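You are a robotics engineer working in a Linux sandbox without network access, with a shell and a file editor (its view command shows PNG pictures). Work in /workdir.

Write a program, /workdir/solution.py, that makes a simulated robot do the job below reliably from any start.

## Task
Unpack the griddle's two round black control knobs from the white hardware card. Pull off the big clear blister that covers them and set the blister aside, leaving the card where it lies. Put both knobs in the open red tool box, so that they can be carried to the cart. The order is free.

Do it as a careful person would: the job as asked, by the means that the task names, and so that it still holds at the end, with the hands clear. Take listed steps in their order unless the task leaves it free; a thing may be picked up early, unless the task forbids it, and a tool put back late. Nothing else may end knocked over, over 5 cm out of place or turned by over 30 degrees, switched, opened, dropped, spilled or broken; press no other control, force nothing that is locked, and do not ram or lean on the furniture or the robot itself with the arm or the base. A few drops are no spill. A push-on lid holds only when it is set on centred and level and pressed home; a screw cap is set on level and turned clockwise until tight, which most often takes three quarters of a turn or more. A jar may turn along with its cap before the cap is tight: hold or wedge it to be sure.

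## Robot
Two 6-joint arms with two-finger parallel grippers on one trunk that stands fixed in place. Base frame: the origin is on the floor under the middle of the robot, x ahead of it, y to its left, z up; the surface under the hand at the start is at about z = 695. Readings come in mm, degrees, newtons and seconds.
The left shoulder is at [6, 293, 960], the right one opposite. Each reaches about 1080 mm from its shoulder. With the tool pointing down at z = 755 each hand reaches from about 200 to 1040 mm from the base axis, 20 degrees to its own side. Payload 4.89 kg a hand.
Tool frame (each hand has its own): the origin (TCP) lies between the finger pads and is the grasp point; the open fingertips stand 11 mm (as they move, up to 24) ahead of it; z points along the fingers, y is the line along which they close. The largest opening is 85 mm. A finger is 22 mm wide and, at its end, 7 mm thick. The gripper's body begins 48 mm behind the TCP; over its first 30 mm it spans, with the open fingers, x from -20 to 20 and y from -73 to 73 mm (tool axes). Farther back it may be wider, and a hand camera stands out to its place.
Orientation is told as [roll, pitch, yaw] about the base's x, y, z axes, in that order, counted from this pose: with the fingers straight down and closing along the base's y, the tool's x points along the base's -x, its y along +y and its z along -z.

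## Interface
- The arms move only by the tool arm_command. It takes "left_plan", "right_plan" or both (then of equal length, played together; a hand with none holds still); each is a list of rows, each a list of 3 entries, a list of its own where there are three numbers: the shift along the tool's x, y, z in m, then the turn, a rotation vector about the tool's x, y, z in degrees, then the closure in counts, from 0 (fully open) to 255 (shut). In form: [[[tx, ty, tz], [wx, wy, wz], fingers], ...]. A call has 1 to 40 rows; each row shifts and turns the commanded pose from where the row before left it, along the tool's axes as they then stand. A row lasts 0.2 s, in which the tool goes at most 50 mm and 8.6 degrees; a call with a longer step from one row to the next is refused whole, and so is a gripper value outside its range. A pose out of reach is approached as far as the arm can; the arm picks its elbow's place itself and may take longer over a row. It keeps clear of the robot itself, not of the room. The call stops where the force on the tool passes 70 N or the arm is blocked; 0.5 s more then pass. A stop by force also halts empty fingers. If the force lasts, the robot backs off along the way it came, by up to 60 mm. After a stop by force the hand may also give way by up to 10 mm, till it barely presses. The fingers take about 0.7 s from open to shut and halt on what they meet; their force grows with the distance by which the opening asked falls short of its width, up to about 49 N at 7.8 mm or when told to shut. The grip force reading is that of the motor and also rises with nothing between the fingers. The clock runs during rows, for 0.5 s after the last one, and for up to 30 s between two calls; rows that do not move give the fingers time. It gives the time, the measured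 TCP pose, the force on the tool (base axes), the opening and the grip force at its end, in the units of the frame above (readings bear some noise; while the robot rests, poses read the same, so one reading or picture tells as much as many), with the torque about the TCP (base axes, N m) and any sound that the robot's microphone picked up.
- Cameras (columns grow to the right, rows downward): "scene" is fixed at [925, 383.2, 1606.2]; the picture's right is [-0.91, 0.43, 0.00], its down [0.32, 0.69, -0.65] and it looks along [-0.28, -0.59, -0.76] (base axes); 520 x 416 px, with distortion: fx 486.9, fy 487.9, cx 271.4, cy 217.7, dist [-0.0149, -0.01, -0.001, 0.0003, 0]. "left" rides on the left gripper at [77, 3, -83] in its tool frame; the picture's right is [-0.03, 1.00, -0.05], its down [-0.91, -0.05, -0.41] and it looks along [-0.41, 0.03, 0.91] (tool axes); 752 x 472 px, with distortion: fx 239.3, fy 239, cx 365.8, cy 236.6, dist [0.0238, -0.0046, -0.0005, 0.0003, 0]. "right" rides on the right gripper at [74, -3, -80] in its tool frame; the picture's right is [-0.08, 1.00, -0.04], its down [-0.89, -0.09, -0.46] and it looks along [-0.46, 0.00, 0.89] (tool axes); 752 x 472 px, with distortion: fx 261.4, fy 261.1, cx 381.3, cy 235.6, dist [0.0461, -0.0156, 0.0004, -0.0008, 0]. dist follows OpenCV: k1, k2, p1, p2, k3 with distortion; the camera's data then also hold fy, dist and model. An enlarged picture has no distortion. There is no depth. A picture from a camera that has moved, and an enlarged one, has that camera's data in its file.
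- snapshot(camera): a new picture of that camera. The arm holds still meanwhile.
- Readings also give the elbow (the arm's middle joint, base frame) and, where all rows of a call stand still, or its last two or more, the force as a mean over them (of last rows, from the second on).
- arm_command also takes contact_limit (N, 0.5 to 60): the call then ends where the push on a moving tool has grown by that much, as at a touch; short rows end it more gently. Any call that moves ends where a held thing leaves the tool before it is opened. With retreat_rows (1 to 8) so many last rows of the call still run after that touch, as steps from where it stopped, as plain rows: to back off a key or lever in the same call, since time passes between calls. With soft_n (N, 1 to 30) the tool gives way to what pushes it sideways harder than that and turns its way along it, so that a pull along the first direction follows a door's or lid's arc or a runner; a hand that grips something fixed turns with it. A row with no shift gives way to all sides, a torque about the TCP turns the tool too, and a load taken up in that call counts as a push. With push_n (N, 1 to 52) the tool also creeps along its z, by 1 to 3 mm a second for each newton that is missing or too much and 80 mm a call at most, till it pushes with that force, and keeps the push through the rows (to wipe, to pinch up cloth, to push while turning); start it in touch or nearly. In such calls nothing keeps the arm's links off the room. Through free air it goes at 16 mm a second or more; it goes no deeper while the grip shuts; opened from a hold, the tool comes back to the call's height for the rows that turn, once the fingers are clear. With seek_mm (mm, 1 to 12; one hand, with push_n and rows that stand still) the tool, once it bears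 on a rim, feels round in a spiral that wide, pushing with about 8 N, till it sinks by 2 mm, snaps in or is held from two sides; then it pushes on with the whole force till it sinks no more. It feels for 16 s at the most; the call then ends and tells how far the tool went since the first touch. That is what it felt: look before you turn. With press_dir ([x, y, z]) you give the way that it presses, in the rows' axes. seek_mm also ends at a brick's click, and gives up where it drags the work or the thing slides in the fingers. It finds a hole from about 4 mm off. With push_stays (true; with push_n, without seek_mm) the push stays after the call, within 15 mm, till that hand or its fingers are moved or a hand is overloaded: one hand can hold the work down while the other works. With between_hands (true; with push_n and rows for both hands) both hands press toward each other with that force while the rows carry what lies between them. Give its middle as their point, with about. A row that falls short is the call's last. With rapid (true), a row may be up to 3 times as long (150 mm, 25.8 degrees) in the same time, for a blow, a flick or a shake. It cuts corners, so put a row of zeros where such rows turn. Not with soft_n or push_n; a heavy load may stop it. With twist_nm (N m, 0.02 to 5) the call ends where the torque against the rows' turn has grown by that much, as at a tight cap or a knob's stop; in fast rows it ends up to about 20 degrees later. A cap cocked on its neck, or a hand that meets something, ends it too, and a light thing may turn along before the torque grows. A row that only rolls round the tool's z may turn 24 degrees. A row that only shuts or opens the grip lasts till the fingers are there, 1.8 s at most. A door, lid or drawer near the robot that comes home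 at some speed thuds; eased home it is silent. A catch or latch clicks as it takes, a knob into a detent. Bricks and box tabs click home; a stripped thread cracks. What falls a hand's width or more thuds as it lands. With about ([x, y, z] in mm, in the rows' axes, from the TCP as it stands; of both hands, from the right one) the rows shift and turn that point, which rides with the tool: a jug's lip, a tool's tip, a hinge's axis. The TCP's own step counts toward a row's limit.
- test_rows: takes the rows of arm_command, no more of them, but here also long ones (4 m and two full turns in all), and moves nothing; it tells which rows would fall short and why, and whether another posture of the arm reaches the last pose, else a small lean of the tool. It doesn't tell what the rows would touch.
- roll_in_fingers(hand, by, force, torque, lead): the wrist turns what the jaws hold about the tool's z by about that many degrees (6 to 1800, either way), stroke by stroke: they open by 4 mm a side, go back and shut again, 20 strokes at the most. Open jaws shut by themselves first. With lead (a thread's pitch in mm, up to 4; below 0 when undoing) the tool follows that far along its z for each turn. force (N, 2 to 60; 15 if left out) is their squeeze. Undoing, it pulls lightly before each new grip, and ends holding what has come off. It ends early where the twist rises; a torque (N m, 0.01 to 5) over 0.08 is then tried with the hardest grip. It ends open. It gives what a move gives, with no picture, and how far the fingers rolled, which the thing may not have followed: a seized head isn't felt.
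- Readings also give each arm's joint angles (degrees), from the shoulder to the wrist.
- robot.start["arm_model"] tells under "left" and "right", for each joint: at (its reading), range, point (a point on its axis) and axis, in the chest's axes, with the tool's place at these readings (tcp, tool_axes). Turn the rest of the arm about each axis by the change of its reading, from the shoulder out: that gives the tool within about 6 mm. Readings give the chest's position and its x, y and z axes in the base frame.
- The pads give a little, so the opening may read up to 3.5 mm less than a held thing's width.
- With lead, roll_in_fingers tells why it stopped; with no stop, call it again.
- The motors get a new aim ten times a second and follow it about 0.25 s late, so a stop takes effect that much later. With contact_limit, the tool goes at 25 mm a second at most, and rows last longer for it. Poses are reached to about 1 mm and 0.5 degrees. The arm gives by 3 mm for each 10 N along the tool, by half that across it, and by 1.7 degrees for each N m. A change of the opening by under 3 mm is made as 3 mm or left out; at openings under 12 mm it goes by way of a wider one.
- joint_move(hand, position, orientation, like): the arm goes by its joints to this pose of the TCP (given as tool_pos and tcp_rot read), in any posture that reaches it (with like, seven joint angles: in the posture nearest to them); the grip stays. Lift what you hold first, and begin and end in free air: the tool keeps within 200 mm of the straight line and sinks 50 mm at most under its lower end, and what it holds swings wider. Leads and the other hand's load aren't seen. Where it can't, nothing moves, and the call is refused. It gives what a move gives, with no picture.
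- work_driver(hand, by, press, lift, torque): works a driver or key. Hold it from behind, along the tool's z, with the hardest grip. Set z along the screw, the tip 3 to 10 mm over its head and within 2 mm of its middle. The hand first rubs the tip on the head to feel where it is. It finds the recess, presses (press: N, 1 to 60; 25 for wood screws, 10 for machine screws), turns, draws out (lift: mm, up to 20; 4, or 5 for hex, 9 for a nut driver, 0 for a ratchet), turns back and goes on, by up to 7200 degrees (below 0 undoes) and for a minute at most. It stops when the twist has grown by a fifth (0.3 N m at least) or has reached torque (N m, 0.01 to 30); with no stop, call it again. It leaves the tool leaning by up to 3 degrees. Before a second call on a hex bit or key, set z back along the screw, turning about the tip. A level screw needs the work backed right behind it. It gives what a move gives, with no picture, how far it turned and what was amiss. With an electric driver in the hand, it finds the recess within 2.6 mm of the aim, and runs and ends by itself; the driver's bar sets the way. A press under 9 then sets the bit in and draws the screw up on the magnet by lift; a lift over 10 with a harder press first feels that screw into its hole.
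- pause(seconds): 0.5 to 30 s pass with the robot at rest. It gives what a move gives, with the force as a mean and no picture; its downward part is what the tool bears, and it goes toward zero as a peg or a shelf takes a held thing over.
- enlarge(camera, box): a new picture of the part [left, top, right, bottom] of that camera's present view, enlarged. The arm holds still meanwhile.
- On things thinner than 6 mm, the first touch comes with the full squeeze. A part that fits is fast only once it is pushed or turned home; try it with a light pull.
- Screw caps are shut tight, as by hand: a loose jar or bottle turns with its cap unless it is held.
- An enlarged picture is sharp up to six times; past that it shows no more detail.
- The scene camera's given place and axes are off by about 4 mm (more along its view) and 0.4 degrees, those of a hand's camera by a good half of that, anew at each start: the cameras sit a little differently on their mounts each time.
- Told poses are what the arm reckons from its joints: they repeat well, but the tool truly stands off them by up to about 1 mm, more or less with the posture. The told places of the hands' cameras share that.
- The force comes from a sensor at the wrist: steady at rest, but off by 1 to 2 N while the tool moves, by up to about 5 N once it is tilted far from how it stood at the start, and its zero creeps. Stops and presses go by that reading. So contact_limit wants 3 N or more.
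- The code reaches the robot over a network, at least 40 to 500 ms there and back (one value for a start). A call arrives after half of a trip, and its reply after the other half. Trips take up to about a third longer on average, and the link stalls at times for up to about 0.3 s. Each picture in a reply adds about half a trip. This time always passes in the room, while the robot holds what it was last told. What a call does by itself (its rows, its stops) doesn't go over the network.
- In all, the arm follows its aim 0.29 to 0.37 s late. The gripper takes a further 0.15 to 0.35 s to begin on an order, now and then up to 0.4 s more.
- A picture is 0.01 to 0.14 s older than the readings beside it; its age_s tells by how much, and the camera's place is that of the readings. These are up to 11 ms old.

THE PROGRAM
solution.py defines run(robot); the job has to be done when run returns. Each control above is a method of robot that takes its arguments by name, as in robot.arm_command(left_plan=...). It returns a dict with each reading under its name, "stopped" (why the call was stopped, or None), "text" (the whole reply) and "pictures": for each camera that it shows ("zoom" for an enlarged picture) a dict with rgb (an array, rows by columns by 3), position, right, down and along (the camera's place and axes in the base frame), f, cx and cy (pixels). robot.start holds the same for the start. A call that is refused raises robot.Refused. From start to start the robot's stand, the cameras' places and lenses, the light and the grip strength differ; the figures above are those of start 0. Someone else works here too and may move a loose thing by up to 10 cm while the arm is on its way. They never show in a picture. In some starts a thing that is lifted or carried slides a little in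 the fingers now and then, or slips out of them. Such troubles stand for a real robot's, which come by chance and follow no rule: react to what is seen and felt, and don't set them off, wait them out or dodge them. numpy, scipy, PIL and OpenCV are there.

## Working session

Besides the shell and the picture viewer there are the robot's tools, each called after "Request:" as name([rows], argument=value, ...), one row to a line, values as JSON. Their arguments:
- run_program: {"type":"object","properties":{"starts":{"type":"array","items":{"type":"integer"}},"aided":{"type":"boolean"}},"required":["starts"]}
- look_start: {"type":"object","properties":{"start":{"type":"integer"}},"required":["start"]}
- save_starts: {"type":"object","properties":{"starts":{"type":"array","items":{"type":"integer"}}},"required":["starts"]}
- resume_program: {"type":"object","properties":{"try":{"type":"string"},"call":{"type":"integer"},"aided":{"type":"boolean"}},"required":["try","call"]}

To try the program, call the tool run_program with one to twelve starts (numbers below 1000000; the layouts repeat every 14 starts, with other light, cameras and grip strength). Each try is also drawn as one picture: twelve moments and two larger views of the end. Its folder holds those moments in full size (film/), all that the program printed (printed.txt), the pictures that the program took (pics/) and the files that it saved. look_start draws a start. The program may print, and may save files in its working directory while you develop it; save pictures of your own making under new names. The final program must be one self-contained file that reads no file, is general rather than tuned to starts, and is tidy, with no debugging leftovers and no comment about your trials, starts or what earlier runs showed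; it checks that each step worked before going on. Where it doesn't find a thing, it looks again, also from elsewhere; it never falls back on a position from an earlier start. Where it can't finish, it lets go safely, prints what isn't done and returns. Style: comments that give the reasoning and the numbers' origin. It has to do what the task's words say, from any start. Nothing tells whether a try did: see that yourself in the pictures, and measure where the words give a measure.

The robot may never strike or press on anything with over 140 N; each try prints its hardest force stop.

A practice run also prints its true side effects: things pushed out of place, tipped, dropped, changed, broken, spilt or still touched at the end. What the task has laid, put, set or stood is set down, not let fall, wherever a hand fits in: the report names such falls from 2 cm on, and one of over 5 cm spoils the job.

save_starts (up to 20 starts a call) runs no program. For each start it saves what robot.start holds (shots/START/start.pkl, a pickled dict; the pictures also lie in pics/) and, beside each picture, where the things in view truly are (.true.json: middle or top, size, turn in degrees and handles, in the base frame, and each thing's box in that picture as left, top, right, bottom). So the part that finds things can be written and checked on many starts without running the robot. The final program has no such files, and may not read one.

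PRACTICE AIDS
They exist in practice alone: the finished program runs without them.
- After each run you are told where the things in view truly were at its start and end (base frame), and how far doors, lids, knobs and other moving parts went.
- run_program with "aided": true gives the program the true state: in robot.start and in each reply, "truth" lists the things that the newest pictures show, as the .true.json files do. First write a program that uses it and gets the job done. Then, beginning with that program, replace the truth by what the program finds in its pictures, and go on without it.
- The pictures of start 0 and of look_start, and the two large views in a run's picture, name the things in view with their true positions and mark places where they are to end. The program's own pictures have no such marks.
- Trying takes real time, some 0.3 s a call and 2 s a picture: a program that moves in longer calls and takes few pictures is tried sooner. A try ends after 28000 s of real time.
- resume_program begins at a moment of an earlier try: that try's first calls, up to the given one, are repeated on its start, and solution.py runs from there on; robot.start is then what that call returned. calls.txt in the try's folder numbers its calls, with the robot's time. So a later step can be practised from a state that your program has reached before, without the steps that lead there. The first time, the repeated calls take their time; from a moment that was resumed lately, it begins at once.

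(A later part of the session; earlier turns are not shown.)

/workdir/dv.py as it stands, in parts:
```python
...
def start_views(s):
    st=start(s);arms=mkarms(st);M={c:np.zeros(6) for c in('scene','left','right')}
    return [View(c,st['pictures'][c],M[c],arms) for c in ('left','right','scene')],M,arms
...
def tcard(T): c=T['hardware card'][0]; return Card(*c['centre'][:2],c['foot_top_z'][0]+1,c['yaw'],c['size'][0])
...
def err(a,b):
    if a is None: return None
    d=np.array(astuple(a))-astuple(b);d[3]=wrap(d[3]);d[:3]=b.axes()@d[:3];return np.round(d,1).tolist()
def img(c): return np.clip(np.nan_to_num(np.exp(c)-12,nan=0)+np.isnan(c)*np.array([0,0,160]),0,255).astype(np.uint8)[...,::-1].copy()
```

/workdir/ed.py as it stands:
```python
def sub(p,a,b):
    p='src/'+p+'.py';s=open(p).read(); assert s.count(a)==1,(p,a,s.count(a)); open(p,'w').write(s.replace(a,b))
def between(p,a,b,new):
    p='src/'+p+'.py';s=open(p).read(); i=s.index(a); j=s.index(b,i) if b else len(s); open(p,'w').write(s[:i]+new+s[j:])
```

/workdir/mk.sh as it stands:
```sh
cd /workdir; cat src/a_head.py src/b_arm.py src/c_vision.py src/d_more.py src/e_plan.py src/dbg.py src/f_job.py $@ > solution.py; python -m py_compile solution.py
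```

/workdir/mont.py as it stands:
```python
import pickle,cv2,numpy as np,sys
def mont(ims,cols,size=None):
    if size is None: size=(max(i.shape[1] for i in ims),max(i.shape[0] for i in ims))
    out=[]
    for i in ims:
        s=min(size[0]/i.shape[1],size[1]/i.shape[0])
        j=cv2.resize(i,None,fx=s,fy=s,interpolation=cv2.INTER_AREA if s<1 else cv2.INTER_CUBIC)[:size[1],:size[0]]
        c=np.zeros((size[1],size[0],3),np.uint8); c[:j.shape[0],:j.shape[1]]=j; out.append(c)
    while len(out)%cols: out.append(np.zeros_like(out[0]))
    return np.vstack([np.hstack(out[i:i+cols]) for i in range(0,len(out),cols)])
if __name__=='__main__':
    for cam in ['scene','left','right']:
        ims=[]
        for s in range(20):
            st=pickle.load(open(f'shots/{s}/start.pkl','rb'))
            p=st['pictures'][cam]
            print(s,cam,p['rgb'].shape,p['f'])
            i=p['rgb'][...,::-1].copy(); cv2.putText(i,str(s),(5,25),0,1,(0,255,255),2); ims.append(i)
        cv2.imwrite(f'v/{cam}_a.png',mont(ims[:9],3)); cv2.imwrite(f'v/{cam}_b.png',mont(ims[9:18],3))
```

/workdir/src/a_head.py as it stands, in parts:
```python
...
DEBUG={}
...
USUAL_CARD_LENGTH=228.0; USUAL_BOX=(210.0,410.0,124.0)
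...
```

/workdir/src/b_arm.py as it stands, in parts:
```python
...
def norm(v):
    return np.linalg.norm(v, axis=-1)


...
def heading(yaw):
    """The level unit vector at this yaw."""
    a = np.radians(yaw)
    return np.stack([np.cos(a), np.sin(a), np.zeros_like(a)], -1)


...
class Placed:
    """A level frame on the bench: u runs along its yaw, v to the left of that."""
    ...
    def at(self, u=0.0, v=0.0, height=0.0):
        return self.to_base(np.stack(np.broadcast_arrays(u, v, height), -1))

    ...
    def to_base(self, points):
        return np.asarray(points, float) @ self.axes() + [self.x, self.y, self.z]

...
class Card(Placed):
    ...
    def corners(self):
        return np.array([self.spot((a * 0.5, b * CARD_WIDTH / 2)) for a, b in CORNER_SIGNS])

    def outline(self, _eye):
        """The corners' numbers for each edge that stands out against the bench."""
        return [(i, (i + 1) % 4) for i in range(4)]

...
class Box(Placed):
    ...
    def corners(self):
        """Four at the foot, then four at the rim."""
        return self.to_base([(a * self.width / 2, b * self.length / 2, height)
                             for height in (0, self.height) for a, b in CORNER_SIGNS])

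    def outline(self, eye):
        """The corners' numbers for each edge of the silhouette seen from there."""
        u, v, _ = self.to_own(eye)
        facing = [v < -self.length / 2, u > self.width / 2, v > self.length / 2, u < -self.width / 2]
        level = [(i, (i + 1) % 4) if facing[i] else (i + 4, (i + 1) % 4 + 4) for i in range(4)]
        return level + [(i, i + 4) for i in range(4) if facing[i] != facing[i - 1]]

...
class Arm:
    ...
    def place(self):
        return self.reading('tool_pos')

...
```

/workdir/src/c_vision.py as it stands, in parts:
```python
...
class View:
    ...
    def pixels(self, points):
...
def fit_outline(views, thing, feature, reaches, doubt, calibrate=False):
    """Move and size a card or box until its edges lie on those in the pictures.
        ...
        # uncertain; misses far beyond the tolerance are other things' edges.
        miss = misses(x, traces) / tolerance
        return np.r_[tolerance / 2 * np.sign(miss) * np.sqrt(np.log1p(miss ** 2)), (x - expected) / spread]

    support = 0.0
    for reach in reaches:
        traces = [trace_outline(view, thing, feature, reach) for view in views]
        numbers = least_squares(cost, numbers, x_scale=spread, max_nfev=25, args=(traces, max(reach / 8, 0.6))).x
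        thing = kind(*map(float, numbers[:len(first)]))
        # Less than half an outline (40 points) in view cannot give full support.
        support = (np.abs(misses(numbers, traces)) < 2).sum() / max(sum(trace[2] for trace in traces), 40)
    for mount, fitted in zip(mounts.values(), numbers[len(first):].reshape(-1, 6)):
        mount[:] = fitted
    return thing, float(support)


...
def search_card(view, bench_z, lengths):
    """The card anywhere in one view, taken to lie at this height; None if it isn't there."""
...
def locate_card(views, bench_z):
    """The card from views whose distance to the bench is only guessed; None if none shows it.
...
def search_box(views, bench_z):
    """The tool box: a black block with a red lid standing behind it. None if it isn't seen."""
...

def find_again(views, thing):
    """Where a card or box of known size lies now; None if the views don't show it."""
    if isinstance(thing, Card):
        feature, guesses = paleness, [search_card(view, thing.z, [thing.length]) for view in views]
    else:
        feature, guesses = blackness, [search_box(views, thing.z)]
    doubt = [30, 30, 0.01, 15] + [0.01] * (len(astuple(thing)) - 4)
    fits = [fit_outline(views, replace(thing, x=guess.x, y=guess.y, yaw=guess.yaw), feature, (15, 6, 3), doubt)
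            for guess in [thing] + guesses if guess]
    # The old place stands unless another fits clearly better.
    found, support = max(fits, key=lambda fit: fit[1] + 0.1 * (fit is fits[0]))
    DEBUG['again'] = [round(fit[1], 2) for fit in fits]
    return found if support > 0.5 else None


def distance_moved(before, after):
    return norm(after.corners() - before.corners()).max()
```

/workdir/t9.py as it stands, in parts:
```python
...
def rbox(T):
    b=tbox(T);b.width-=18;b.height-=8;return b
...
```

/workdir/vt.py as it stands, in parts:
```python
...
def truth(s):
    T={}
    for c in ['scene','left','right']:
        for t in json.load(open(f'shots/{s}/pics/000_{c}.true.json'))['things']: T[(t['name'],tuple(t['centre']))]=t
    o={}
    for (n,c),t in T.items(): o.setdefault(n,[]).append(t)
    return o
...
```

```bash
cd /workdir && cat src/d_more.py src/e_plan.py
```

```text
# --------------------------------------------------------------------------
# Finding the knobs and bare bench
# --------------------------------------------------------------------------

def shifted(layer, right, down):
    """For each cell, the layer's value so many cells away."""
    matrix = np.array([[1, 0, -right], [0, 1, -down]], float)
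    return cv2.warpAffine(layer, matrix, layer.shape[::-1], borderValue=np.nan)


def slope_toward(x, y, right, down):
    """How steeply a layer with these slopes rises along (x, y). A slope across that way counts against it."""
    return x * right + y * down - 0.7 * np.abs(y * right - x * down)


def search_knobs(view, middle, diameter, box=None):
    """The feet of the knobs that one view shows round a point on the bench, or on the floor of a box.

    A knob is a circle of the right size along which the picture brightens
    outward. On anything but the box's black floor, it is also dark as a whole.
    """
    step = 1.5
    radius = diameter / 2 / step
    # Seen aslant, the outline of the conical skirt is centred some 8 mm above its foot.
    grid = level_grid(Placed(*middle, 0), 280, step, 8)
    brightness = ndimage.gaussian_filter(view.read(grid).max(-1), 0.8)
    if box:
        at_rim = grid + (view.eye - grid) * (box.z + box.height - grid[0, 0, 2]) / (view.eye[2] - grid[0, 0, 2])
        brightness[~(box.contains(grid, -3) & box.contains(at_rim, 6))] = np.nan
    down, right = np.gradient(brightness)
    faint, clear = (0.015, 0.06) if box else (0.03, 0.15)
    rims, contrasts = [], []
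    for x, y, _ in heading(np.arange(0, 360, 10.0)):
        outward = np.clip((slope_toward(x, y, right, down) - faint) / (clear - faint), 0, 1)
        rims.append(np.max([shifted(outward, x * r, y * r) for r in radius + np.arange(-2, 3.1)], 0))
        contrasts.append(shifted(brightness, 1.3 * x * radius, 1.3 * y * radius)
                         - shifted(brightness, 0.85 * x * radius, 0.85 * y * radius))
    score = ndimage.gaussian_filter(np.nan_to_num(rims, nan=0.3).mean(0), 1)
    if not box:
        DEBUG['con']=known_mean(contrasts, 0)
        score[known_mean(contrasts, 0) < 0.3] = 0
    knobs = []
    DEBUG['knob'] = []
    while score.max() > DEBUG.get('thr', 0.52 if box else 0.62):
        foot = grid[np.unravel_index(score.argmax(), score.shape)] - 8 * UP
        knobs.append(foot)
        DEBUG['knob'].append((float(score.max()), 0 if box else float(DEBUG['con'].flat[score.argmax()])))
        score[norm(grid - foot) < 0.8 * diameter] = 0
    return knobs


def outward_yaws(outline):
    return yaw_of(np.roll(outline, -1, 0) - np.roll(outline, 1, 0)) - 90


def search_blister(pairs, card):
    """Where the blister lies now; None if it shows in no new place.

    It is too clear to be told in one picture, so each pair holds two views from
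    the same pose, before the pull and now. It shades what is inside its outline,
    which runs along the foot on the near side and along the shoulder on the far one.
    """
    step = 2.0
    grid = level_grid(card, 300, step, 8)  # it may have fallen onto the small blisters
    slopes = [[np.gradient(ndimage.gaussian_filter(before.shade(level) - now.shade(level), 0.8))
               for level in (grid, grid + BLISTER_SHOULDER * UP)] for before, now in pairs]
    edges = []
    for outward in heading(np.arange(0, 360, 15.0)):
        layers = []
        for (_, now), (foot, shoulder) in zip(pairs, slopes):
            down, right = np.where((now.eye - grid) @ (outward @ card.axes()) > 0, foot, shoulder)
            layers.append(np.clip(slope_toward(*outward[:2], right, down) / 0.012 - 0.3, 0, 1))
        edges.append(known_mean(layers, 0.2))
    guesses = []
    for yaw in range(0, 180, 5):
        outline = card.blister_outline(yaw) / step
        score = np.mean([shifted(edges[round(outward / 15) % 24], x, y)
                         for outward, (x, y, _) in zip(outward_yaws(outline), outline)], 0)
        _, top, _, (column, row) = cv2.minMaxLoc(np.nan_to_num(score))
        guesses.append((top, grid[row, column], card.yaw + yaw))
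    top, middle, yaw = max(guesses, key=lambda guess: guess[0])
    DEBUG['blister'] = top
    return fit_blister(pairs, card, middle, yaw) if top > 0.4 else None


def fit_blister(pairs, card, foot, yaw):
    """Shift and tilt the blister onto its outline."""
    outline = card.blister_outline(yaw)
    outward, half = heading(outward_yaws(outline)), BLISTER_SHOULDER / 2 * UP

    def support(moves):
        tilts = np.swapaxes(turn(moves[:, 3:]), 1, 2)
        waist, normals, rise = foot + half + moves[:, None, :3] + outline @ tilts, outward @ tilts, (half @ tilts)[:, None]
        steps = []
        for before, now in pairs:
            edge = waist - np.sign(((now.eye - waist) * normals).sum(-1, keepdims=True)) * rise
            inside, outside = (now.shade(at) - before.shade(at) for at in (edge - 2.5 * normals, edge + 1.5 * normals))
            steps.append(np.clip((inside - outside) / 0.08, 0, 1))
        return known_mean(steps, 0.1).mean(-1)

    # The measure is too ragged for slopes: keep the best 30 of ever closer random tries.
    chance, moves = np.random.default_rng(0), np.zeros((30, 6))
    for scale in 0.8 ** np.arange(10):
        moves = np.r_[moves, np.repeat(moves, 20, 0) + scale * chance.normal(0, [4, 4, 8, 14, 14, 4], (600, 6))]
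        moves = moves[np.argsort(-support(moves))[:30]]
    shift, tilt = moves.mean(0).reshape(2, 3)
    return Blister(foot + half + shift - turn(tilt) @ half, yaw, tilt)


def map_room(views, card, box):
    """Measure the bare bench round the card.

    Returns two functions of points: their distance from the nearest thing
    beside the card, and from the nearest place that isn't bare bench for sure.
    """
    step, half_size = 2.0, 450
    grid = level_grid(card, half_size, step)
    off_card = card.distance(grid)
    votes = []
    for view in views:
        colours = view.read(grid)
        unseen = ndimage.binary_dilation(np.isnan(colours[..., 0]), iterations=5)
        burnt_out = (colours[..., 0] > np.log(245 + GRAIN)) & (paleness(colours) < -0.15)  # overexposed wood
        # Closing wipes out the thin dark seams between the planks.
        colours = cv2.morphologyEx(np.nan_to_num(colours - wood_colour(colours[(off_card > 10) & (off_card < 40)])),
                                   cv2.MORPH_CLOSE, np.ones((3, 3)))
        edges = np.max([ndimage.gaussian_gradient_magnitude(colours[..., i], 1) for i in range(3)], 0)
        tint = cv2.blur(np.maximum(np.abs(paleness(colours)), np.abs(colours[..., 0] - colours[..., 1])), (3, 3))
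        marked = (edges > 0.05) | ((tint > 0.25) & ~burnt_out) | (blackness(colours) > 1.1)
        votes.append(np.where(unseen, np.nan, ndimage.binary_dilation(marked, iterations=2)))
    # Marks under 18 mm wide are single edges, such as the step from one plank to the next.
    disc = cv2.getStructuringElement(cv2.MORPH_ELLIPSE, (9, 9))
    taken = ndimage.binary_opening(known_mean(votes, 1) >= 0.5, disc, border_value=1)
    # The floor may have the bench's colour. But the bench is oblong and about
    # square with the box, so it reaches as far each way as card and box do.
    bench = np.ones_like(taken)
    feet = np.r_[card.corners(), box.corners()[:4]]
    for side, skew in product(range(0, 360, 90), (-8, 8)):
        outward = heading(box.yaw + side + skew)
        bench &= grid @ outward < (feet @ outward).max() + 10
    DEBUG['room'] = taken, bench

    def distance_from(mask):
        distances = ndimage.distance_transform_edt(~mask) * step

        def lookup(points):
            index = np.clip(np.rint((card.to_own(points) + half_size) / step).astype(int), 0, len(grid) - 1)
            return distances[index[..., 1], index[..., 0]]
        return lookup

    return distance_from(taken & bench & (off_card > 25)), distance_from(taken | ~bench | (off_card < 0))


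# --------------------------------------------------------------------------
# Planning
# --------------------------------------------------------------------------

def parked(arm, bench_z):
    """The pose of a hand that is drawn back to its own side, high over the bench."""
    return np.r_[(arm.base + 390 * heading(10 * arm.side))[:2], bench_z + 400], tool_frame(0)


def margin_along(arm, poses, box, other):
    """The least gap to the box and the other arm's spheres on the way through these poses."""
    rows = [pose for start, goal in zip(poses, poses[1:]) for pose in arm.way(start, goal, BRISK)]
    places, frames = map(np.array, zip(*rows))
    if arm.posture(places, frames)[0].min() < 0:
        return -np.inf
    spheres = arm.spheres(places, frames, arm.width)
    return min(box.clearance(*spheres).min(), gap_between(spheres, other).min())


def plan_route(arm, start, goal, z, box, other):
    """The poses of a way up, across at about height z, and down to a goal, and its margin."""
    def raised(pose, height, forward, inward):
        place, frame = pose
        if place[2] > height - 1 and not (forward or inward):
            return pose
        place = np.array([place[0] + forward, place[1], max(place[2], height)])
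        return arm.within_reach(place + inward * heading(yaw_of(arm.base - place)), frame), frame

    # At either end, a detour may have to take the wrist round that of the other arm.
    detours = product((0, 60, 120, -80), (0, 70, -70), (0, 150), (0, 70, -70), (0, 150))
    enough = min(15, *[margin_along(arm, [end, end], box, other) - 2 for end in (start, goal)])
    best = [goal], -np.inf
    for lower, *offsets in sorted(detours, key=lambda detour: np.abs(detour).sum()):
        poses = [start, raised(start, z - lower, *offsets[:2]), raised(goal, z - lower, *offsets[2:]), goal]
        route = [pose for before, pose in zip(poses, poses[1:]) if pose is not before]
        margin = margin_along(arm, [start] + route, box, other)
        if margin > best[1] + 2:
            best = route, margin
        if margin > enough:
            break
    return best


@dataclass
class Pull:
    """How one hand pulls at the blister while the other keeps the card down."""
    puller: Arm
    holder: Arm
    grip_turn: float  # the puller's yaw, counted from the card's
    grip_pitch: float
    hold_turn: float  # where the holder leans, counted from the card's u

    def grip(self, card, height):
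        return card.spot(BLISTER_MIDDLE, height), tool_frame(card.yaw + self.grip_turn, self.grip_pitch)

    def hold_opening(self, card):
        """Leaning along u, the fingers stand either side of the low empty blister; else shut, on top of it."""
        return 0.0 if self.hold_turn else HOLD_SPAN * card.length - 7

    def hold(self, card, height):
        """The pose that puts the fingertips' lower edges, 11 mm off their middle, at this height."""
        frame = tool_frame(card.yaw + 180 + self.hold_turn, -HOLD_LEAN - abs(self.hold_turn) / 5)
        return card.spot(HOLD_MIDDLE, height) - frame @ [11, 0, tip_ahead(self.hold_opening(card))], frame

    def margin(self, card, box):
        """The least gap between the arms and to the box during the pull."""
        grips = [self.grip(card, height) for height in (BLISTER_GRIP, BLISTER_GRIP + BLISTER_LIFT, HOVER)]
        holds = [self.hold(card, height) for height in (0, 50)]
        # The puller must also reach the bench beyond the card, where the blister may have to go.
        away = yaw_of(card.at() - self.puller.base)
        beyond = card.at() + 180 * heading(away), tool_frame(away)
        if not (all(self.puller.reaches(*pose) for pose in grips + [beyond])
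                and all(self.holder.reaches(*pose) for pose in holds)):
            return -np.inf
        pulling = [self.puller.spheres(*pose) for pose in grips]
        down, up = (self.holder.spheres(*pose, self.hold_opening(card)) for pose in holds)
        return min([gap_between(spheres, down) for spheres in pulling]
                   + [gap_between(spheres, up) for spheres in pulling[1:]]
                   + [box.clearance(*spheres) for spheres in (*pulling, down, up)])

    def holder_has_way(self, card, box):
        """It comes while the puller hovers, and leaves while that holds the blister up."""
        ends = self.hold(card, 50), parked(self.holder, card.z)
        pulling = (self.puller.spheres(*self.grip(card, height)) for height in (BLISTER_GRIP + BLISTER_LIFT, HOVER))
        return all(plan_route(self.holder, *ends, card.z + OVERHEAD, box, spheres)[1] > 0 for spheres in pulling)


def plan_pull(pairs, card, box):
    """The most upright pull with room enough, for one of these (puller, holder) pairs."""
    pulls = [Pull(*pair, *angles) for pair in pairs
             for angles in product((90, -90), (0, -10, 10, -20, 20, -28, 28), (0, 30, -30, 55, -55))]
    margins = np.array([pull.margin(card, box) for pull in pulls])
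    # The arm that stands nearer to the blister's end of the card had better pull, or the two would cross.
    crossed = [card.to_own(pull.puller.base)[0] > card.to_own(pull.holder.base)[0] + 200 for pull in pulls]
    leans = [abs(pull.grip_pitch) / 10 + abs(pull.hold_turn) / 5 for pull in pulls]
    merit = np.minimum(margins, 10) - leans - crossed
    for index in np.argsort(-merit, kind='stable')[:8]:
        if margins[index] > -3 and pulls[index].holder_has_way(card, box):
            return pulls[index]
    raise Trouble('the two hands cannot both get at the card')


def plan_aside(pull, card, box, room):
    """The pose that sets the blister on bare bench, with the most room round it and the hand."""
    arm, (from_things, from_not_bare) = pull.puller, room
    middle, bearing = card.at(0, 0, BLISTER_GRIP), arm.bearing(card.at())
    places = level_grid(card, 300, 10, BLISTER_GRIP).reshape(-1, 3)
    places = places[from_not_bare(places) > 15]
    best = -15, None
    for yaw in card.yaw + np.arange(0, 360, 10) if len(places) else ():
        frame = tool_frame(yaw, pull.grip_pitch)
        turning = [pull.grip(card, BLISTER_GRIP + BLISTER_LIFT), (middle + BLISTER_LIFT * UP, frame)]
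        if margin_along(arm, turning, box, pull.holder.spheres(*parked(pull.holder, card.z))) < 5:
            continue
        centres, radii = hand_spheres(places, frame)
        on_the_way = centres + (middle - places)[:, None] / 3
        hand = np.minimum(np.minimum(from_things(centres), from_things(on_the_way)) - radii,
                          box.clearance(centres, radii)[:, None]).min(1)
        foot = from_not_bare(places[:, None] + card.blister_outline(yaw)).min(1)
        turned = abs(wrap(yaw - bearing) - wrap(card.yaw + pull.grip_turn - bearing))
        merit = np.minimum(np.minimum(hand, 2 * foot - 10), 35) - norm(places - middle) / 30 - turned / 60
        merit[~(arm.reaches(places, frame) & arm.reaches(places + 90 * UP, frame))] = -np.inf
        if merit.max() > best[0]:
            best = merit.max(), (places[merit.argmax()], frame)
    if best[1] is None:
        raise Trouble('there is no bare bench for the blister')
    DEBUG['aside'] = best[0]
    return best[1]


def knob_spheres(feet, diameter):
    return np.reshape(feet, (-1, 3)) + 18 * UP, np.full(len(feet), diameter / 2 + 3)


def plan_pick(arm, foot, pitch, others, card, box, failed_yaws):
    """The pose, at about this pitch, that takes a knob with the most room round the fingers; None if there is none."""
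    diameter = KNOB_DIAMETER * card.length
    yaws, pitches = np.array(list(product(card.yaw + np.arange(0, 360, 10), (pitch, 0, 15, -15, 30, -30)))).T
    frames = np.array([tool_frame(*angles) for angles in zip(yaws, pitches)])
    place = foot + KNOB_GRIP * UP
    centres, radii = hand_spheres(place, frames, diameter + KNOB_PLAY)
    own = card.to_own(centres)
    gaps = [np.min([box.clearance(centres + rise * UP, radii) for rise in range(0, 150, 25)], 0) - 5,
            gap_between((centres, radii), knob_spheres(others, diameter)) + 5]
    for low, high in np.array(SMALL_BLISTERS) * card.length:
        gaps.append((norm(own - np.clip(own, low, high)) - radii).min(1) + 5)
    merit = np.minimum(np.min(gaps, 0), 12) - np.abs(wrap(yaws - arm.bearing(place))) / 100 - np.abs(pitches - pitch) / 2
    for yaw in failed_yaws:  # a knob that lies tilted wants to be taken across another way
        merit -= 15 * np.cos(np.radians(yaws - yaw)) ** 4
    merit[~(arm.reaches(place, frames) & arm.reaches(place + 80 * UP, frames)) | (gaps[0] < -8)] = -np.inf
    DEBUG['pick'] = np.round(np.array(gaps)[:, merit.argmax()])
    return (place, frames[merit.argmax()]) if merit.max() > -np.inf else None


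@dataclass
class SetDown:
    """How a knob gets onto the box's floor: straight from a pose over the rim to one at the floor."""
    merit: float
    arm: Arm
    pitch: float
    entry: tuple
    floor: tuple


def plan_set_down(arm, box, diameter, near, taken, pitches, leave_room):
    """The arm's roomiest way into the box, clear of the taken places; None if it has none.

    The box can stand at the very end of the arm's reach. A tool that leans
    toward the arm's base gets farther, and it reaches farther at the floor than
    over the rim, so the entry may lie nearer and lean more than the end.
    With leave_room, a good place must remain for another knob.
    """
    others = knob_spheres(taken, diameter)

    def margin(places, frames):
        gaps = np.full(len(places), -np.inf)
        frames = np.broadcast_to(frames, (len(places), 3, 3))
        reached = arm.reaches(places, frames)
        hand, radii = arm.spheres(places[reached], frames[reached], diameter + 10)
        hand, radii = hand[:, 15:], radii[15:]  # from the forearm's end on
        knob, knob_radius = knob_spheres(places[reached] - KNOB_GRIP * UP, diameter)
        spheres = np.concatenate([hand, knob[:, None]], 1), np.r_[radii, knob_radius.max(initial=0)]
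        gaps[reached] = np.minimum(box.clearance(*spheres), gap_between(spheres, others) + 5)
        return gaps

    inset = diameter / 2 + 10
    grid = box.at(np.arange(inset - box.width / 2, box.width / 2 - inset, 10)[:, None],
                  np.arange(inset - box.length / 2, box.length / 2 - inset, 12), BOX_FLOOR + KNOB_GRIP).reshape(-1, 3)
    # First, for each place and pitch, the yaw with the most room near the floor.
    candidates = []
    for pitch in pitches:
        frames = np.array([tool_frame(box.yaw + yaw, pitch) for yaw in range(0, 360, 10)])
        gaps = np.array([np.minimum(margin(grid, frame), margin(grid - 50 * frame[:, 2], frame)) for frame in frames])
        candidates += [(place, frames[column.argmax()], pitch, column.max())
                       for place, column in zip(grid, gaps.T) if column.max() > 0]
    if not candidates:
        return None
    places, frames, pitch, low_gaps = map(np.array, zip(*candidates))

    inward = heading(yaw_of(arm.base - box.at()))
    rise = box.height + 25 - BOX_FLOOR  # the knob's foot passes 25 mm over the rim
    entries = list(product((0, 25, 50), (0, 12, 24)))

    def on_entry(share, shift, lean):
        return places + share * (rise * UP + shift * inward), turn(share * lean * np.cross(UP, inward)) @ frames

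    gaps = np.array([np.min([low_gaps] + [margin(*on_entry(share, *entry)) for share in (0.25, 0.5, 0.7, 1)], 0)
                     for entry in entries])
    merits = np.minimum(gaps, 25) - np.abs(pitch) / 6 - (np.array(entries) @ [0.02, 0.1])[:, None]
    merit = total = np.where(gaps > 0, merits, -np.inf).max(0)
    if leave_room:
        apart = norm(places[:, None] - places) > diameter + 30
        total = (merit + 2 * np.minimum(merit, np.where(apart, merit, -20).max(1, initial=-20))) / 3
    # Among equals, a place near the box's middle line and near the hand.
    best = (total - np.abs(box.to_own(places)[:, 0]) / 100 - norm(places - near) / 300).argmax()
    if merit[best] == -np.inf:
        return None
    entry = [part[best] for part in on_entry(1, *entries[np.where(gaps > 0, merits, -np.inf)[:, best].argmax()])]
    DEBUG['down'] = gaps[:, best].max(), entries[merits[:, best].argmax()]
    return SetDown(total[best], arm, pitch[best], tuple(entry), (places[best], frames[best]))
```

```bash
cd /workdir && cat t9.py | head -20; cat > t16.py <<'E'
from dv import *
from t9 import rbox
for s in range(int(sys.argv[1]),int(sys.argv[2]),2):
    V,M,arms=start_views(s);T=truth(s);tc=tcard(T);tb=rbox(T)
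    z=min(a.place[2] for a in arms)-370
    lengths = USUAL_CARD_LENGTH * 1.13 ** np.arange(-2, 3)
    seen=''.join(v.camera[0] for v in V if search_card(v,z,lengths))
    c=locate_card(V,z)
    o=[]
    for reaches in((12,5,3),(35,14,5,3)):
        for m in M.values(): m[:]=0
        c2,sup=fit_outline(V,c,paleness,reaches,[20,20,20,5,20],calibrate=True)
        b=search_box(V,c2.z)
        o.append(f"{sup:.2f} {np.round(err(c2,tc)).astype(int).tolist()} m{norm(M['scene'][3:]):.1f} b{DEBUG['box']:.2f} {b and round(distance_moved(b,tb))}")
    print(s,seen,' | '.join(o),flush=True)
E
export OMP_NUM_THREADS=1; (python t16.py 0 28 > o0.txt &  python t16.py 1 28 > o1.txt; wait); sort -n o0.txt o1.txt
```

```text
from dv import *
def rbox(T):
    b=tbox(T);b.width-=18;b.height-=8;return b
if __name__=='__main__':
  for s in range(14):
    st=start(s);arms=mkarms(st);b=rbox(truth(s));o=[]
    P=b.at(np.arange(-b.width/2+42,b.width/2-42,10)[:,None],np.arange(-b.length/2+42,b.length/2-42,10)[None],28).reshape(-1,3)
    D=norm(P[:,None]-P)>85
    for a in arms:
        for name in ('vert','pitch','any'):
            if name=='vert': Fs=[(tool_frame(b.yaw+y),0) for y in range(0,360,15)]
            elif name=='pitch': Fs=[(tool_frame(b.yaw+y,p),abs(p)) for y in range(0,360,15) for p in (-20,-10,0,10,20,30)]
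            else: Fs=[(turn(-l*heading(yaw_of(b.at()-a.base)+90+d))@tool_frame(b.yaw+y),l) for y in range(0,360,15) for l in (0,7,14,21) for d in (-40,0,40)]
            S=np.full((len(Fs),len(P)),-99.)
            for k,(F,l) in enumerate(Fs):
                ok=a.reaches(P,F)&a.reaches(P+25*UP,F)
                if ok.any(): S[k,ok]=b.clearance(*hand_spheres(P[ok],F,72))
            sc=(np.minimum(S,25)-.2*np.array([l for _,l in Fs])[:,None]);k=sc.argmax(0);best=sc.max(0)
            pair=np.where(D,np.minimum(best[:,None],best),-999);i,j=np.unravel_index(pair.argmax(),pair.shape)
            if pair.max()>-50:o.append(f"{a.name[0]}-{name} {S[k[i],i]:.0f}@{Fs[k[i]][1]},{S[k[j],j]:.0f}@{Fs[k[j]][1]}")
0 lrs 1.00 [-1, 0, 2, 0, 2] m0.3 b1.00 4 | 1.00 [-1, 0, 2, 0, 2] m0.3 b1.00 4
1 lrs 1.00 [0, -1, -3, 0, 3] m0.3 b0.97 6 | 1.00 [0, -1, -3, 0, 3] m0.3 b0.97 6
2 lrs 1.00 [0, 2, 4, 0, 0] m0.2 b0.95 9 | 1.00 [0, 2, 4, 0, 0] m0.2 b0.95 9
3 lrs 0.99 [2, 0, 0, 1, 2] m0.4 b0.92 9 | 0.99 [2, 0, 1, 1, 2] m0.4 b0.92 9
4 lrs 1.00 [-1, 0, -1, 0, 2] m0.3 b0.90 3 | 1.00 [-1, -1, -1, 0, 2] m0.3 b0.90 4
5 lrs 0.98 [2, -1, 7, 0, 0] m0.3 b0.96 9 | 0.98 [2, -1, 7, 0, 0] m0.3 b0.96 9
6 lrs 1.00 [0, 1, 0, 0, 1] m0.3 b0.95 3 | 1.00 [0, 2, 0, 0, 1] m0.3 b0.95 3
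7 lrs 1.00 [0, 0, -2, 0, 2] m0.2 b0.96 5 | 1.00 [0, 0, -1, 0, 2] m0.2 b0.96 5
8 lrs 1.00 [1, 3, -1, 0, 2] m0.2 b0.84 3 | 1.00 [1, 3, -1, 0, 2] m0.2 b0.84 3
9 lrs 0.99 [2, 0, -4, 0, 2] m0.2 b0.88 25 | 0.99 [2, 0, -4, 0, 3] m0.2 b0.89 25
10 lrs 1.00 [1, 0, -4, 0, 1] m0.2 b0.96 8 | 1.00 [1, 0, -4, 0, 1] m0.2 b0.96 8
11 lrs 0.97 [3, 0, 0, 0, 2] m0.1 b0.99 2 | 0.97 [3, 0, 0, 0, 2] m0.1 b0.99 1
12 lrs 1.00 [4, 0, -3, 1, 2] m0.2 b0.99 11 | 1.00 [4, 0, -3, 1, 2] m0.2 b0.99 10
13 lrs 0.99 [0, 1, 3, 0, 2] m0.2 b0.86 5 | 0.99 [0, 1, 3, 0, 2] m0.2 b0.86 5
14 lrs 1.00 [1, 0, 0, 0, 2] m0.2 b0.99 4 | 1.00 [1, 0, 0, 0, 2] m0.2 b0.99 3
15 lrs 0.80 [-2, 3, -4, 0, 3] m0.3 b0.73 35 | 0.80 [-2, 3, -4, 0, 3] m0.3 b0.72 35
16 lrs 1.00 [0, 0, -2, -1, 4] m0.1 b0.89 7 | 1.00 [0, 0, -2, -1, 4] m0.1 b0.89 7
17 lrs 0.99 [-4, 1, -3, -1, 3] m0.2 b0.95 7 | 0.99 [-4, 1, -3, -1, 3] m0.2 b0.95 7
18 lrs 0.98 [-1, 3, -2, 0, 2] m0.3 b0.89 6 | 0.98 [-1, 3, -2, 0, 2] m0.3 b0.89 6
19 lrs 1.00 [-2, -1, 1, 0, 2] m0.3 b0.88 8 | 1.00 [-2, -1, 1, 0, 2] m0.3 b0.88 8
20 lrs 0.83 [-2, 0, -4, 0, 4] m0.3 b0.58 None | 0.83 [-2, 0, -4, 0, 4] m0.3 b0.59 None
21 lrs 1.00 [0, 0, 3, 0, 0] m0.0 b0.86 7 | 1.00 [0, 0, 3, 0, 0] m0.0 b0.87 7
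22 lrs 0.97 [2, 2, -1, 0, 2] m0.2 b1.00 8 | 0.97 [2, 2, -1, 0, 2] m0.2 b1.00 8
23 lrs 0.98 [-3, 2, -4, 0, 4] m0.2 b0.95 14 | 0.98 [-3, 2, -4, 0, 4] m0.2 b0.95 14
24 lrs 1.00 [-1, 0, -4, 0, 2] m0.3 b0.98 6 | 1.00 [-1, 0, -4, 0, 2] m0.3 b0.98 6
25 lrs 1.00 [-2, 2, 2, 0, 2] m0.1 b0.96 5 | 1.00 [-2, 2, 2, 0, 2] m0.1 b0.96 5
26 lrs 1.00 [0, 1, 0, 0, 2] m0.1 b0.88 4 | 1.00 [0, 1, 0, 0, 2] m0.1 b0.88 4
27 lrs 1.00 [-1, 1, -2, 0, 2] m0.1 b0.90 7 | 1.00 [-2, 1, -2, 0, 2] m0.1 b0.90 7
```

```bash
cd /workdir && cat > t17.py <<'E'
from dv import *
from t9 import rbox
ims=[]
for s in (15,20):
    V,M,arms=start_views(s);T=truth(s);tc=tcard(T);tb=rbox(T);v=V[2]
    z=min(a.place[2] for a in arms)-370
    own=search_card(v,tc.z,[tc.length]);print(s,'own',err(own,tc))
    c=locate_card(V,z);print(err(c,tc))
    I=cv2.resize(img(v.colours),None,fx=4,fy=4,interpolation=cv2.INTER_CUBIC)
    def draw(t,col):
        P=((v.pixels(t.corners())+.5)*4).astype(np.int32)
        for i,j in t.outline(v.eye): cv2.line(I,tuple(P[i].tolist()),tuple(P[j].tolist()),col,1)
    draw(tc,(0,0,255));draw(tb,(0,0,255))
    c2,sup=fit_outline(V,c,paleness,(35,14,5,3),[20,20,20,5,20],calibrate=True);print(M['scene'].round(2),sup)
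    draw(c2,(0,255,0));draw(tb,(0,255,0))
    p=((v.pixels(tc.at()[None])[0])*4).astype(int);ims.append(I[max(p[1]-300,0):max(p[1]-300,0)+560,max(p[0]-380,0):max(p[0]-380,0)+640])
cv2.imwrite('v/a.png',np.hstack(ims))
E
python t17.py
```

```text
15 own [19.5, -4.9, 0.0, 0.1, 5.0]
[-2.1, 2.8, -3.4, -0.2, 1.8]
[-0.62  1.26  0.21 -0.29 -0.14  0.05] 0.8018867924528302
20 own [17.8, 14.0, -0.0, 0.1, 2.6]
[-1.6, 0.8, -2.7, -0.6, 3.1]
[ 0.7  -0.92  0.53  0.2   0.19  0.04] 0.8284518828451883
```

View /workdir/v/a.png

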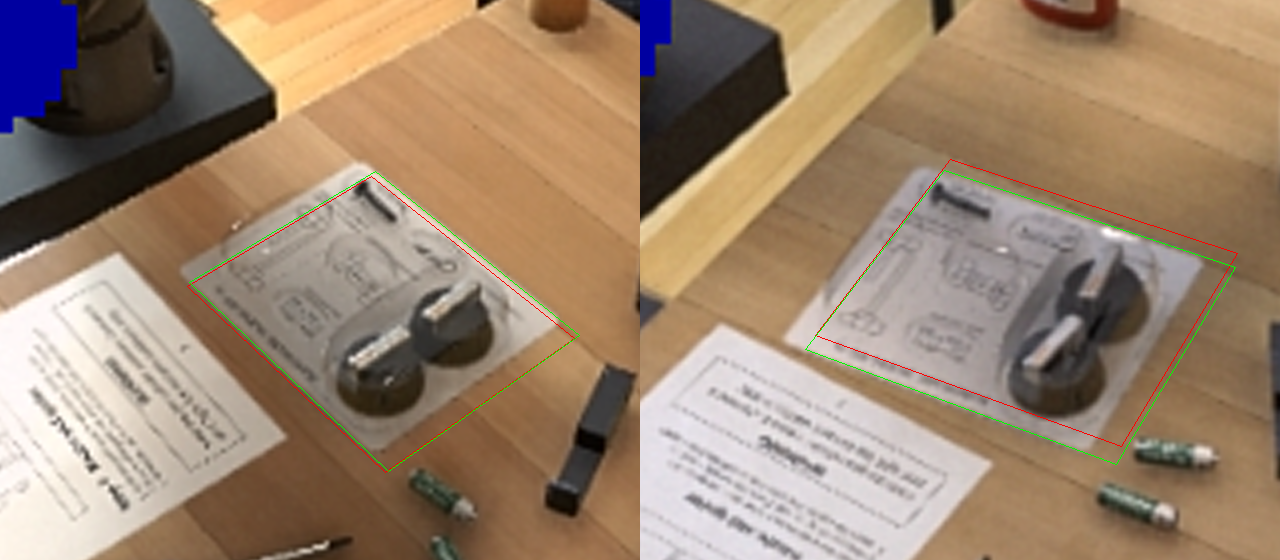

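```bash
cd /workdir && cat ed.py && python - <<'E'
from ed import *
sub('c_vision','''        thing = kind(*map(float, numbers[:len(first)]))
''','''        thing = kind(*map(float, numbers[:len(first)]))
        for mount, fitted in zip(mounts.values(), numbers[len(first):].reshape(-1, 6)):
            mount[:] = fitted
''')
sub('c_vision','''    for mount, fitted in zip(mounts.values(), numbers[len(first):].reshape(-1, 6)):
        mount[:] = fitted
    return thing, float(support)''','''    return thing, float(support)''')
E
export OMP_NUM_THREADS=1; (python t16.py 0 28 > o0.txt &  python t16.py 1 28 > o1.txt; wait); sort -n o0.txt o1.txt
```

```text
def sub(p,a,b):
    p='src/'+p+'.py';s=open(p).read(); assert s.count(a)==1,(p,a,s.count(a)); open(p,'w').write(s.replace(a,b))
def between(p,a,b,new):
    p='src/'+p+'.py';s=open(p).read(); i=s.index(a); j=s.index(b,i) if b else len(s); open(p,'w').write(s[:i]+new+s[j:])
0 lrs 1.00 [-1, -1, 2, 0, 2] m0.3 b1.00 5 | 1.00 [-1, -1, 2, 0, 2] m0.3 b1.00 4
1 lrs 1.00 [0, -1, -3, 0, 4] m0.3 b0.97 7 | 1.00 [0, -1, -3, 0, 4] m0.3 b0.97 6
2 lrs 1.00 [0, 2, 4, 0, 0] m0.2 b0.95 9 | 1.00 [0, 2, 4, 0, 0] m0.2 b0.95 9
3 lrs 0.99 [1, 0, 0, 1, 2] m0.4 b0.92 8 | 0.99 [1, 0, 0, 1, 2] m0.4 b0.92 8
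4 lrs 1.00 [-1, -1, -1, 0, 2] m0.3 b0.90 4 | 1.00 [-1, -1, -1, 0, 2] m0.3 b0.90 4
5 lrs 0.99 [2, -1, 7, 0, 0] m0.4 b0.96 9 | 0.99 [2, -1, 7, 0, 0] m0.4 b0.96 9
6 lrs 1.00 [0, 1, 0, 0, 2] m0.3 b0.95 3 | 1.00 [0, 2, 0, 0, 2] m0.3 b0.95 3
7 lrs 1.00 [0, 0, -2, 0, 2] m0.2 b0.96 5 | 1.00 [0, 0, -2, 0, 2] m0.2 b0.96 5
8 lrs 1.00 [1, 3, -1, 0, 2] m0.2 b0.84 3 | 1.00 [1, 3, -1, 0, 2] m0.2 b0.84 3
9 lrs 0.99 [2, 0, -4, 0, 3] m0.2 b0.89 25 | 0.99 [2, 0, -4, 0, 3] m0.2 b0.89 25
10 lrs 1.00 [1, 0, -4, 0, 2] m0.2 b0.96 8 | 1.00 [1, 0, -4, 0, 2] m0.2 b0.96 8
11 lrs 0.97 [3, 0, 0, 0, 2] m0.1 b0.99 1 | 0.97 [3, 0, 0, 0, 2] m0.1 b0.99 1
12 lrs 1.00 [4, 0, -3, 1, 2] m0.2 b0.99 10 | 1.00 [4, 0, -3, 1, 2] m0.2 b0.99 11
13 lrs 0.99 [0, 1, 3, 0, 2] m0.2 b0.86 5 | 0.99 [0, 1, 3, 0, 2] m0.2 b0.85 5
14 lrs 1.00 [1, 0, 0, 0, 2] m0.2 b0.99 3 | 1.00 [1, 0, 0, 0, 2] m0.2 b0.99 3
15 lrs 0.99 [0, 4, -2, 0, 2] m0.7 b0.90 17 | 0.99 [0, 4, -2, 0, 2] m0.7 b0.90 18
16 lrs 1.00 [0, -1, -2, -1, 4] m0.1 b0.89 7 | 1.00 [0, -1, -2, -1, 4] m0.1 b0.89 7
17 lrs 0.99 [-4, 1, -3, -1, 3] m0.2 b0.95 7 | 0.99 [-4, 1, -3, -1, 3] m0.2 b0.95 7
18 lrs 0.99 [-1, 3, -2, 0, 2] m0.4 b0.89 7 | 0.99 [-1, 3, -2, 0, 2] m0.4 b0.87 7
19 lrs 1.00 [-2, -1, 1, 0, 2] m0.3 b0.88 8 | 1.00 [-2, -1, 1, 0, 2] m0.3 b0.88 7
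20 lrs 1.00 [-1, 1, -2, 0, 3] m0.7 b0.82 10 | 1.00 [-1, 1, -2, 0, 3] m0.7 b0.82 10
21 lrs 1.00 [0, 0, 3, 0, 0] m0.0 b0.86 7 | 1.00 [0, 0, 3, 0, 0] m0.0 b0.86 7
22 lrs 0.97 [2, 2, -2, 0, 2] m0.2 b1.00 8 | 0.97 [2, 2, -2, 0, 2] m0.2 b1.00 8
23 lrs 0.98 [-3, 2, -4, 0, 4] m0.2 b0.94 14 | 0.98 [-3, 2, -4, 0, 4] m0.2 b0.95 14
24 lrs 1.00 [-1, -1, -4, 0, 2] m0.3 b0.98 7 | 1.00 [-1, -1, -4, 0, 3] m0.3 b0.98 7
25 lrs 1.00 [-2, 2, 2, 0, 2] m0.1 b0.96 5 | 1.00 [-2, 2, 2, 0, 2] m0.1 b0.96 5
26 lrs 1.00 [0, 1, 0, 0, 2] m0.1 b0.88 4 | 1.00 [0, 1, 0, 0, 2] m0.1 b0.88 4
27 lrs 1.00 [-2, 1, -2, 0, 2] m0.1 b0.90 7 | 1.00 [-2, 1, -2, 0, 2] m0.1 b0.89 7
```

```bash
cd /workdir && export OMP_NUM_THREADS=1; (python t15.py 0 > o0.txt &  python t15.py 1 > o1.txt; wait); sort -n o0.txt o1.txt
```

```text
0 1.0 [-0.3 -0.1  0.1] 6 0.94 4 4 []
1 0.99 [-0.1 -0.2  0.2] 6 0.94 5 7 [(0.81, 2, 0.81, 2), (0.92, 2, 0.26, 2), (0.8, 4, 0.8, 4)]
2 1.0 [0.  0.2 0. ] 6 0.94 6 6 [(0.96, 2, 0.34, 2), (0.95, 1, 0.36, 1), (0.96, 2, 0.96, 2)]
3 1.0 [-0.3  0.   0.1] 6 0.90 7 11 [(0.87, 1, 0.53, 1), (0.86, 0, 0.42, 0), (0.86, 1, 0.86, 1)]
4 1.0 [0.1 0.3 0.1] 6 0.89 4 4 [(0.69, 3, 0.49, 3), (0.71, 4, 0.6, 65)]
5 1.0 [-0.4 -0.   0. ] 5 0.93 5 8 []
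8 1.0 [0.  0.3 0.1] 6 0.87 4 4 [(0.82, 1, 0.53, 1), (0.67, 9, 0.29, 4), (0.75, 1, 0.75, 1)]
9 1.0 [ 0.1 -0.2  0. ] 5 0.94 9 15 [(0.97, 2, 0.59, 2), (0.89, 1, 0.54, 1), (0.89, 5, 0.73, 5)]
10 1.0 [-0.2 -0.1 -0. ] 6 0.95 8 7 [(0.94, 1, 0.37, 1), (0.87, 1, 0.38, 1), (0.88, 1, 0.88, 1)]
12 1.0 [0.1 0.3 0.1] 5 0.90 6 6 []
13 1.0 [ 0.2 -0.1 -0. ] 5 0.91 4 8 [(0.76, 3, 0.53, 3), (0.92, 1, 0.26, 1), (0.84, 1, 0.74, 8)]
20 1.0 [0.2 0.7 0. ] 6 0.88 4 4 [(0.85, 1, 0.43, 3), (0.85, 2, 0.44, 2), (0.86, 1, 0.85, 1)]
21 1.0 [-0.1 -0.   0. ] 5 0.86 3 5 [(0.77, 2, 0.29, 3), (0.85, 2, 0.46, 2)]
22 0.98 [-0.  -0.2 -0.1] 6 0.96 5 4 [(0.86, 3, 0.36, None), (0.91, 3, 0.23, 160)]
23 0.99 [ 0.1  0.2 -0.1] 6 0.94 4 4 [(0.92, 3, 0.45, 3), (0.97, 3, 0.31, 3)]
24 1.0 [-0.1 -0.2  0. ] 6 0.96 4 4 [(0.91, 1, 0.44, 5), (0.9, 1, 0.34, 1)]
25 1.0 [0.  0.2 0. ] 6 0.94 5 5 [(0.84, 1, 0.46, 1), (0.9, 1, 0.3, 1), (0.82, 1, 0.58, 1)]
26 0.99 [-0.  0. -0.] 5 0.86 6 7 [(0.94, 5, 0.58, 53), (0.96, 4, 0.29, None)]
27 1.0 [ 0.1 -0.1 -0. ] 6 0.96 4 5 [(0.98, 3, 0.62, 2), (1.0, 2, 0.38, 3)]
```

```bash
cd /workdir && python - <<'E'
from ed import *
between('c_vision','def find_again','def distance_moved','''def find_again(views, thing):
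    """Where a card or box of known size lies now; None if the views don't show it."""
    is_card = isinstance(thing, Card)
    doubt = [30, 30, 0.01, 15] + [0.01] * (len(astuple(thing)) - 4)

    def fit(guess, reaches):
        guess = replace(thing, x=guess.x, y=guess.y, yaw=guess.yaw)
        return fit_outline(views, guess, paleness if is_card else blackness, reaches, doubt)

    fits = [fit(thing, (15, 6, 3))]
    if fits[0][1] < 0.9:
        if is_card:
            guesses = [search_card(view, thing.z, [thing.length]) for view in views]
        else:  # it may have been moved by up to 10 cm
            guesses = [search_box(views, thing.z)] + [Placed(*thing.to_base(shift * heading(way)), thing.yaw)
                                                      for shift in (40, 85) for way in range(0, 360, 45)]
        fits += [fit(guess, (30, 15, 6, 3)) for guess in guesses if guess]
    # The old place stands unless another fits clearly better.
    found, support = max(fits, key=lambda each: each[1] + 0.1 * (each is fits[0]))
    DEBUG['again'] = [round(fits[0][1], 2), round(max(f[1] for f in fits), 2)]
    return found if support > 0.5 else None


''')
E
export OMP_NUM_THREADS=1; time (python t15.py 0 > o0.txt &  python t15.py 1 > o1.txt; wait); sort -n o0.txt o1.txt
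```

```text
0 1.0 [-0.3 -0.1  0.1] 6 0.94 4 4 []
1 0.99 [-0.1 -0.2  0.2] 6 0.94 5 7 [(0.81, 2, 0.81, 2), (0.92, 2, 0.26, 2), (0.8, 4, 0.8, 4)]
2 1.0 [0.  0.2 0. ] 6 0.94 6 6 [(0.96, 2, 0.34, 2), (0.95, 1, 0.36, 1), (0.96, 2, 0.96, 2)]
3 1.0 [-0.3  0.   0.1] 6 0.90 7 11 [(0.87, 1, 0.53, 1), (0.86, 0, 0.42, 0), (0.86, 1, 0.86, 1)]
4 1.0 [0.1 0.3 0.1] 6 0.89 4 4 [(0.69, 3, 0.49, 3), (0.71, 4, 0.6, 65)]
5 1.0 [-0.4 -0.   0. ] 5 0.93 5 8 []
8 1.0 [0.  0.3 0.1] 6 0.87 4 4 [(0.82, 1, 0.53, 1), (0.67, 9, 0.29, 4), (0.75, 1, 0.75, 1)]
9 1.0 [ 0.1 -0.2  0. ] 5 0.94 9 15 [(0.97, 2, 0.59, 2), (0.89, 1, 0.54, 1), (0.89, 5, 0.73, 5)]
10 1.0 [-0.2 -0.1 -0. ] 6 0.95 8 7 [(0.94, 1, 0.37, 1), (0.87, 1, 0.38, 1), (0.88, 1, 0.88, 1)]
12 1.0 [0.1 0.3 0.1] 5 0.90 6 6 []
13 1.0 [ 0.2 -0.1 -0. ] 5 0.91 4 8 [(0.76, 3, 0.53, 3), (0.92, 1, 0.26, 1), (0.84, 1, 0.74, 1)]
20 1.0 [0.2 0.7 0. ] 6 0.88 4 4 [(0.85, 1, 0.43, 2), (0.85, 2, 0.44, 2), (0.86, 1, 0.85, 1)]
21 1.0 [-0.1 -0.   0. ] 5 0.86 3 5 [(0.77, 2, 0.29, 4), (0.85, 2, 0.46, 2)]
22 0.98 [-0.  -0.2 -0.1] 6 0.96 5 4 [(0.86, 3, 0.36, 5), (0.91, 3, 0.23, 4)]
23 0.99 [ 0.1  0.2 -0.1] 6 0.94 4 4 [(0.92, 3, 0.45, 3), (0.97, 3, 0.31, 3)]
24 1.0 [-0.1 -0.2  0. ] 6 0.96 4 4 [(0.91, 1, 0.44, 5), (0.9, 1, 0.34, 1)]
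25 1.0 [0.  0.2 0. ] 6 0.94 5 5 [(0.84, 1, 0.46, 3), (0.9, 1, 0.3, 1), (0.82, 1, 0.58, 5)]
26 0.99 [-0.  0. -0.] 5 0.86 6 7 [(0.94, 5, 0.58, 5), (0.96, 4, 0.29, 4)]
27 1.0 [ 0.1 -0.1 -0. ] 6 0.96 4 5 [(0.98, 3, 0.62, 2), (1.0, 2, 0.38, 2)]
real	2m8.825s
user	3m54.115s
sys	0m1.448s
```

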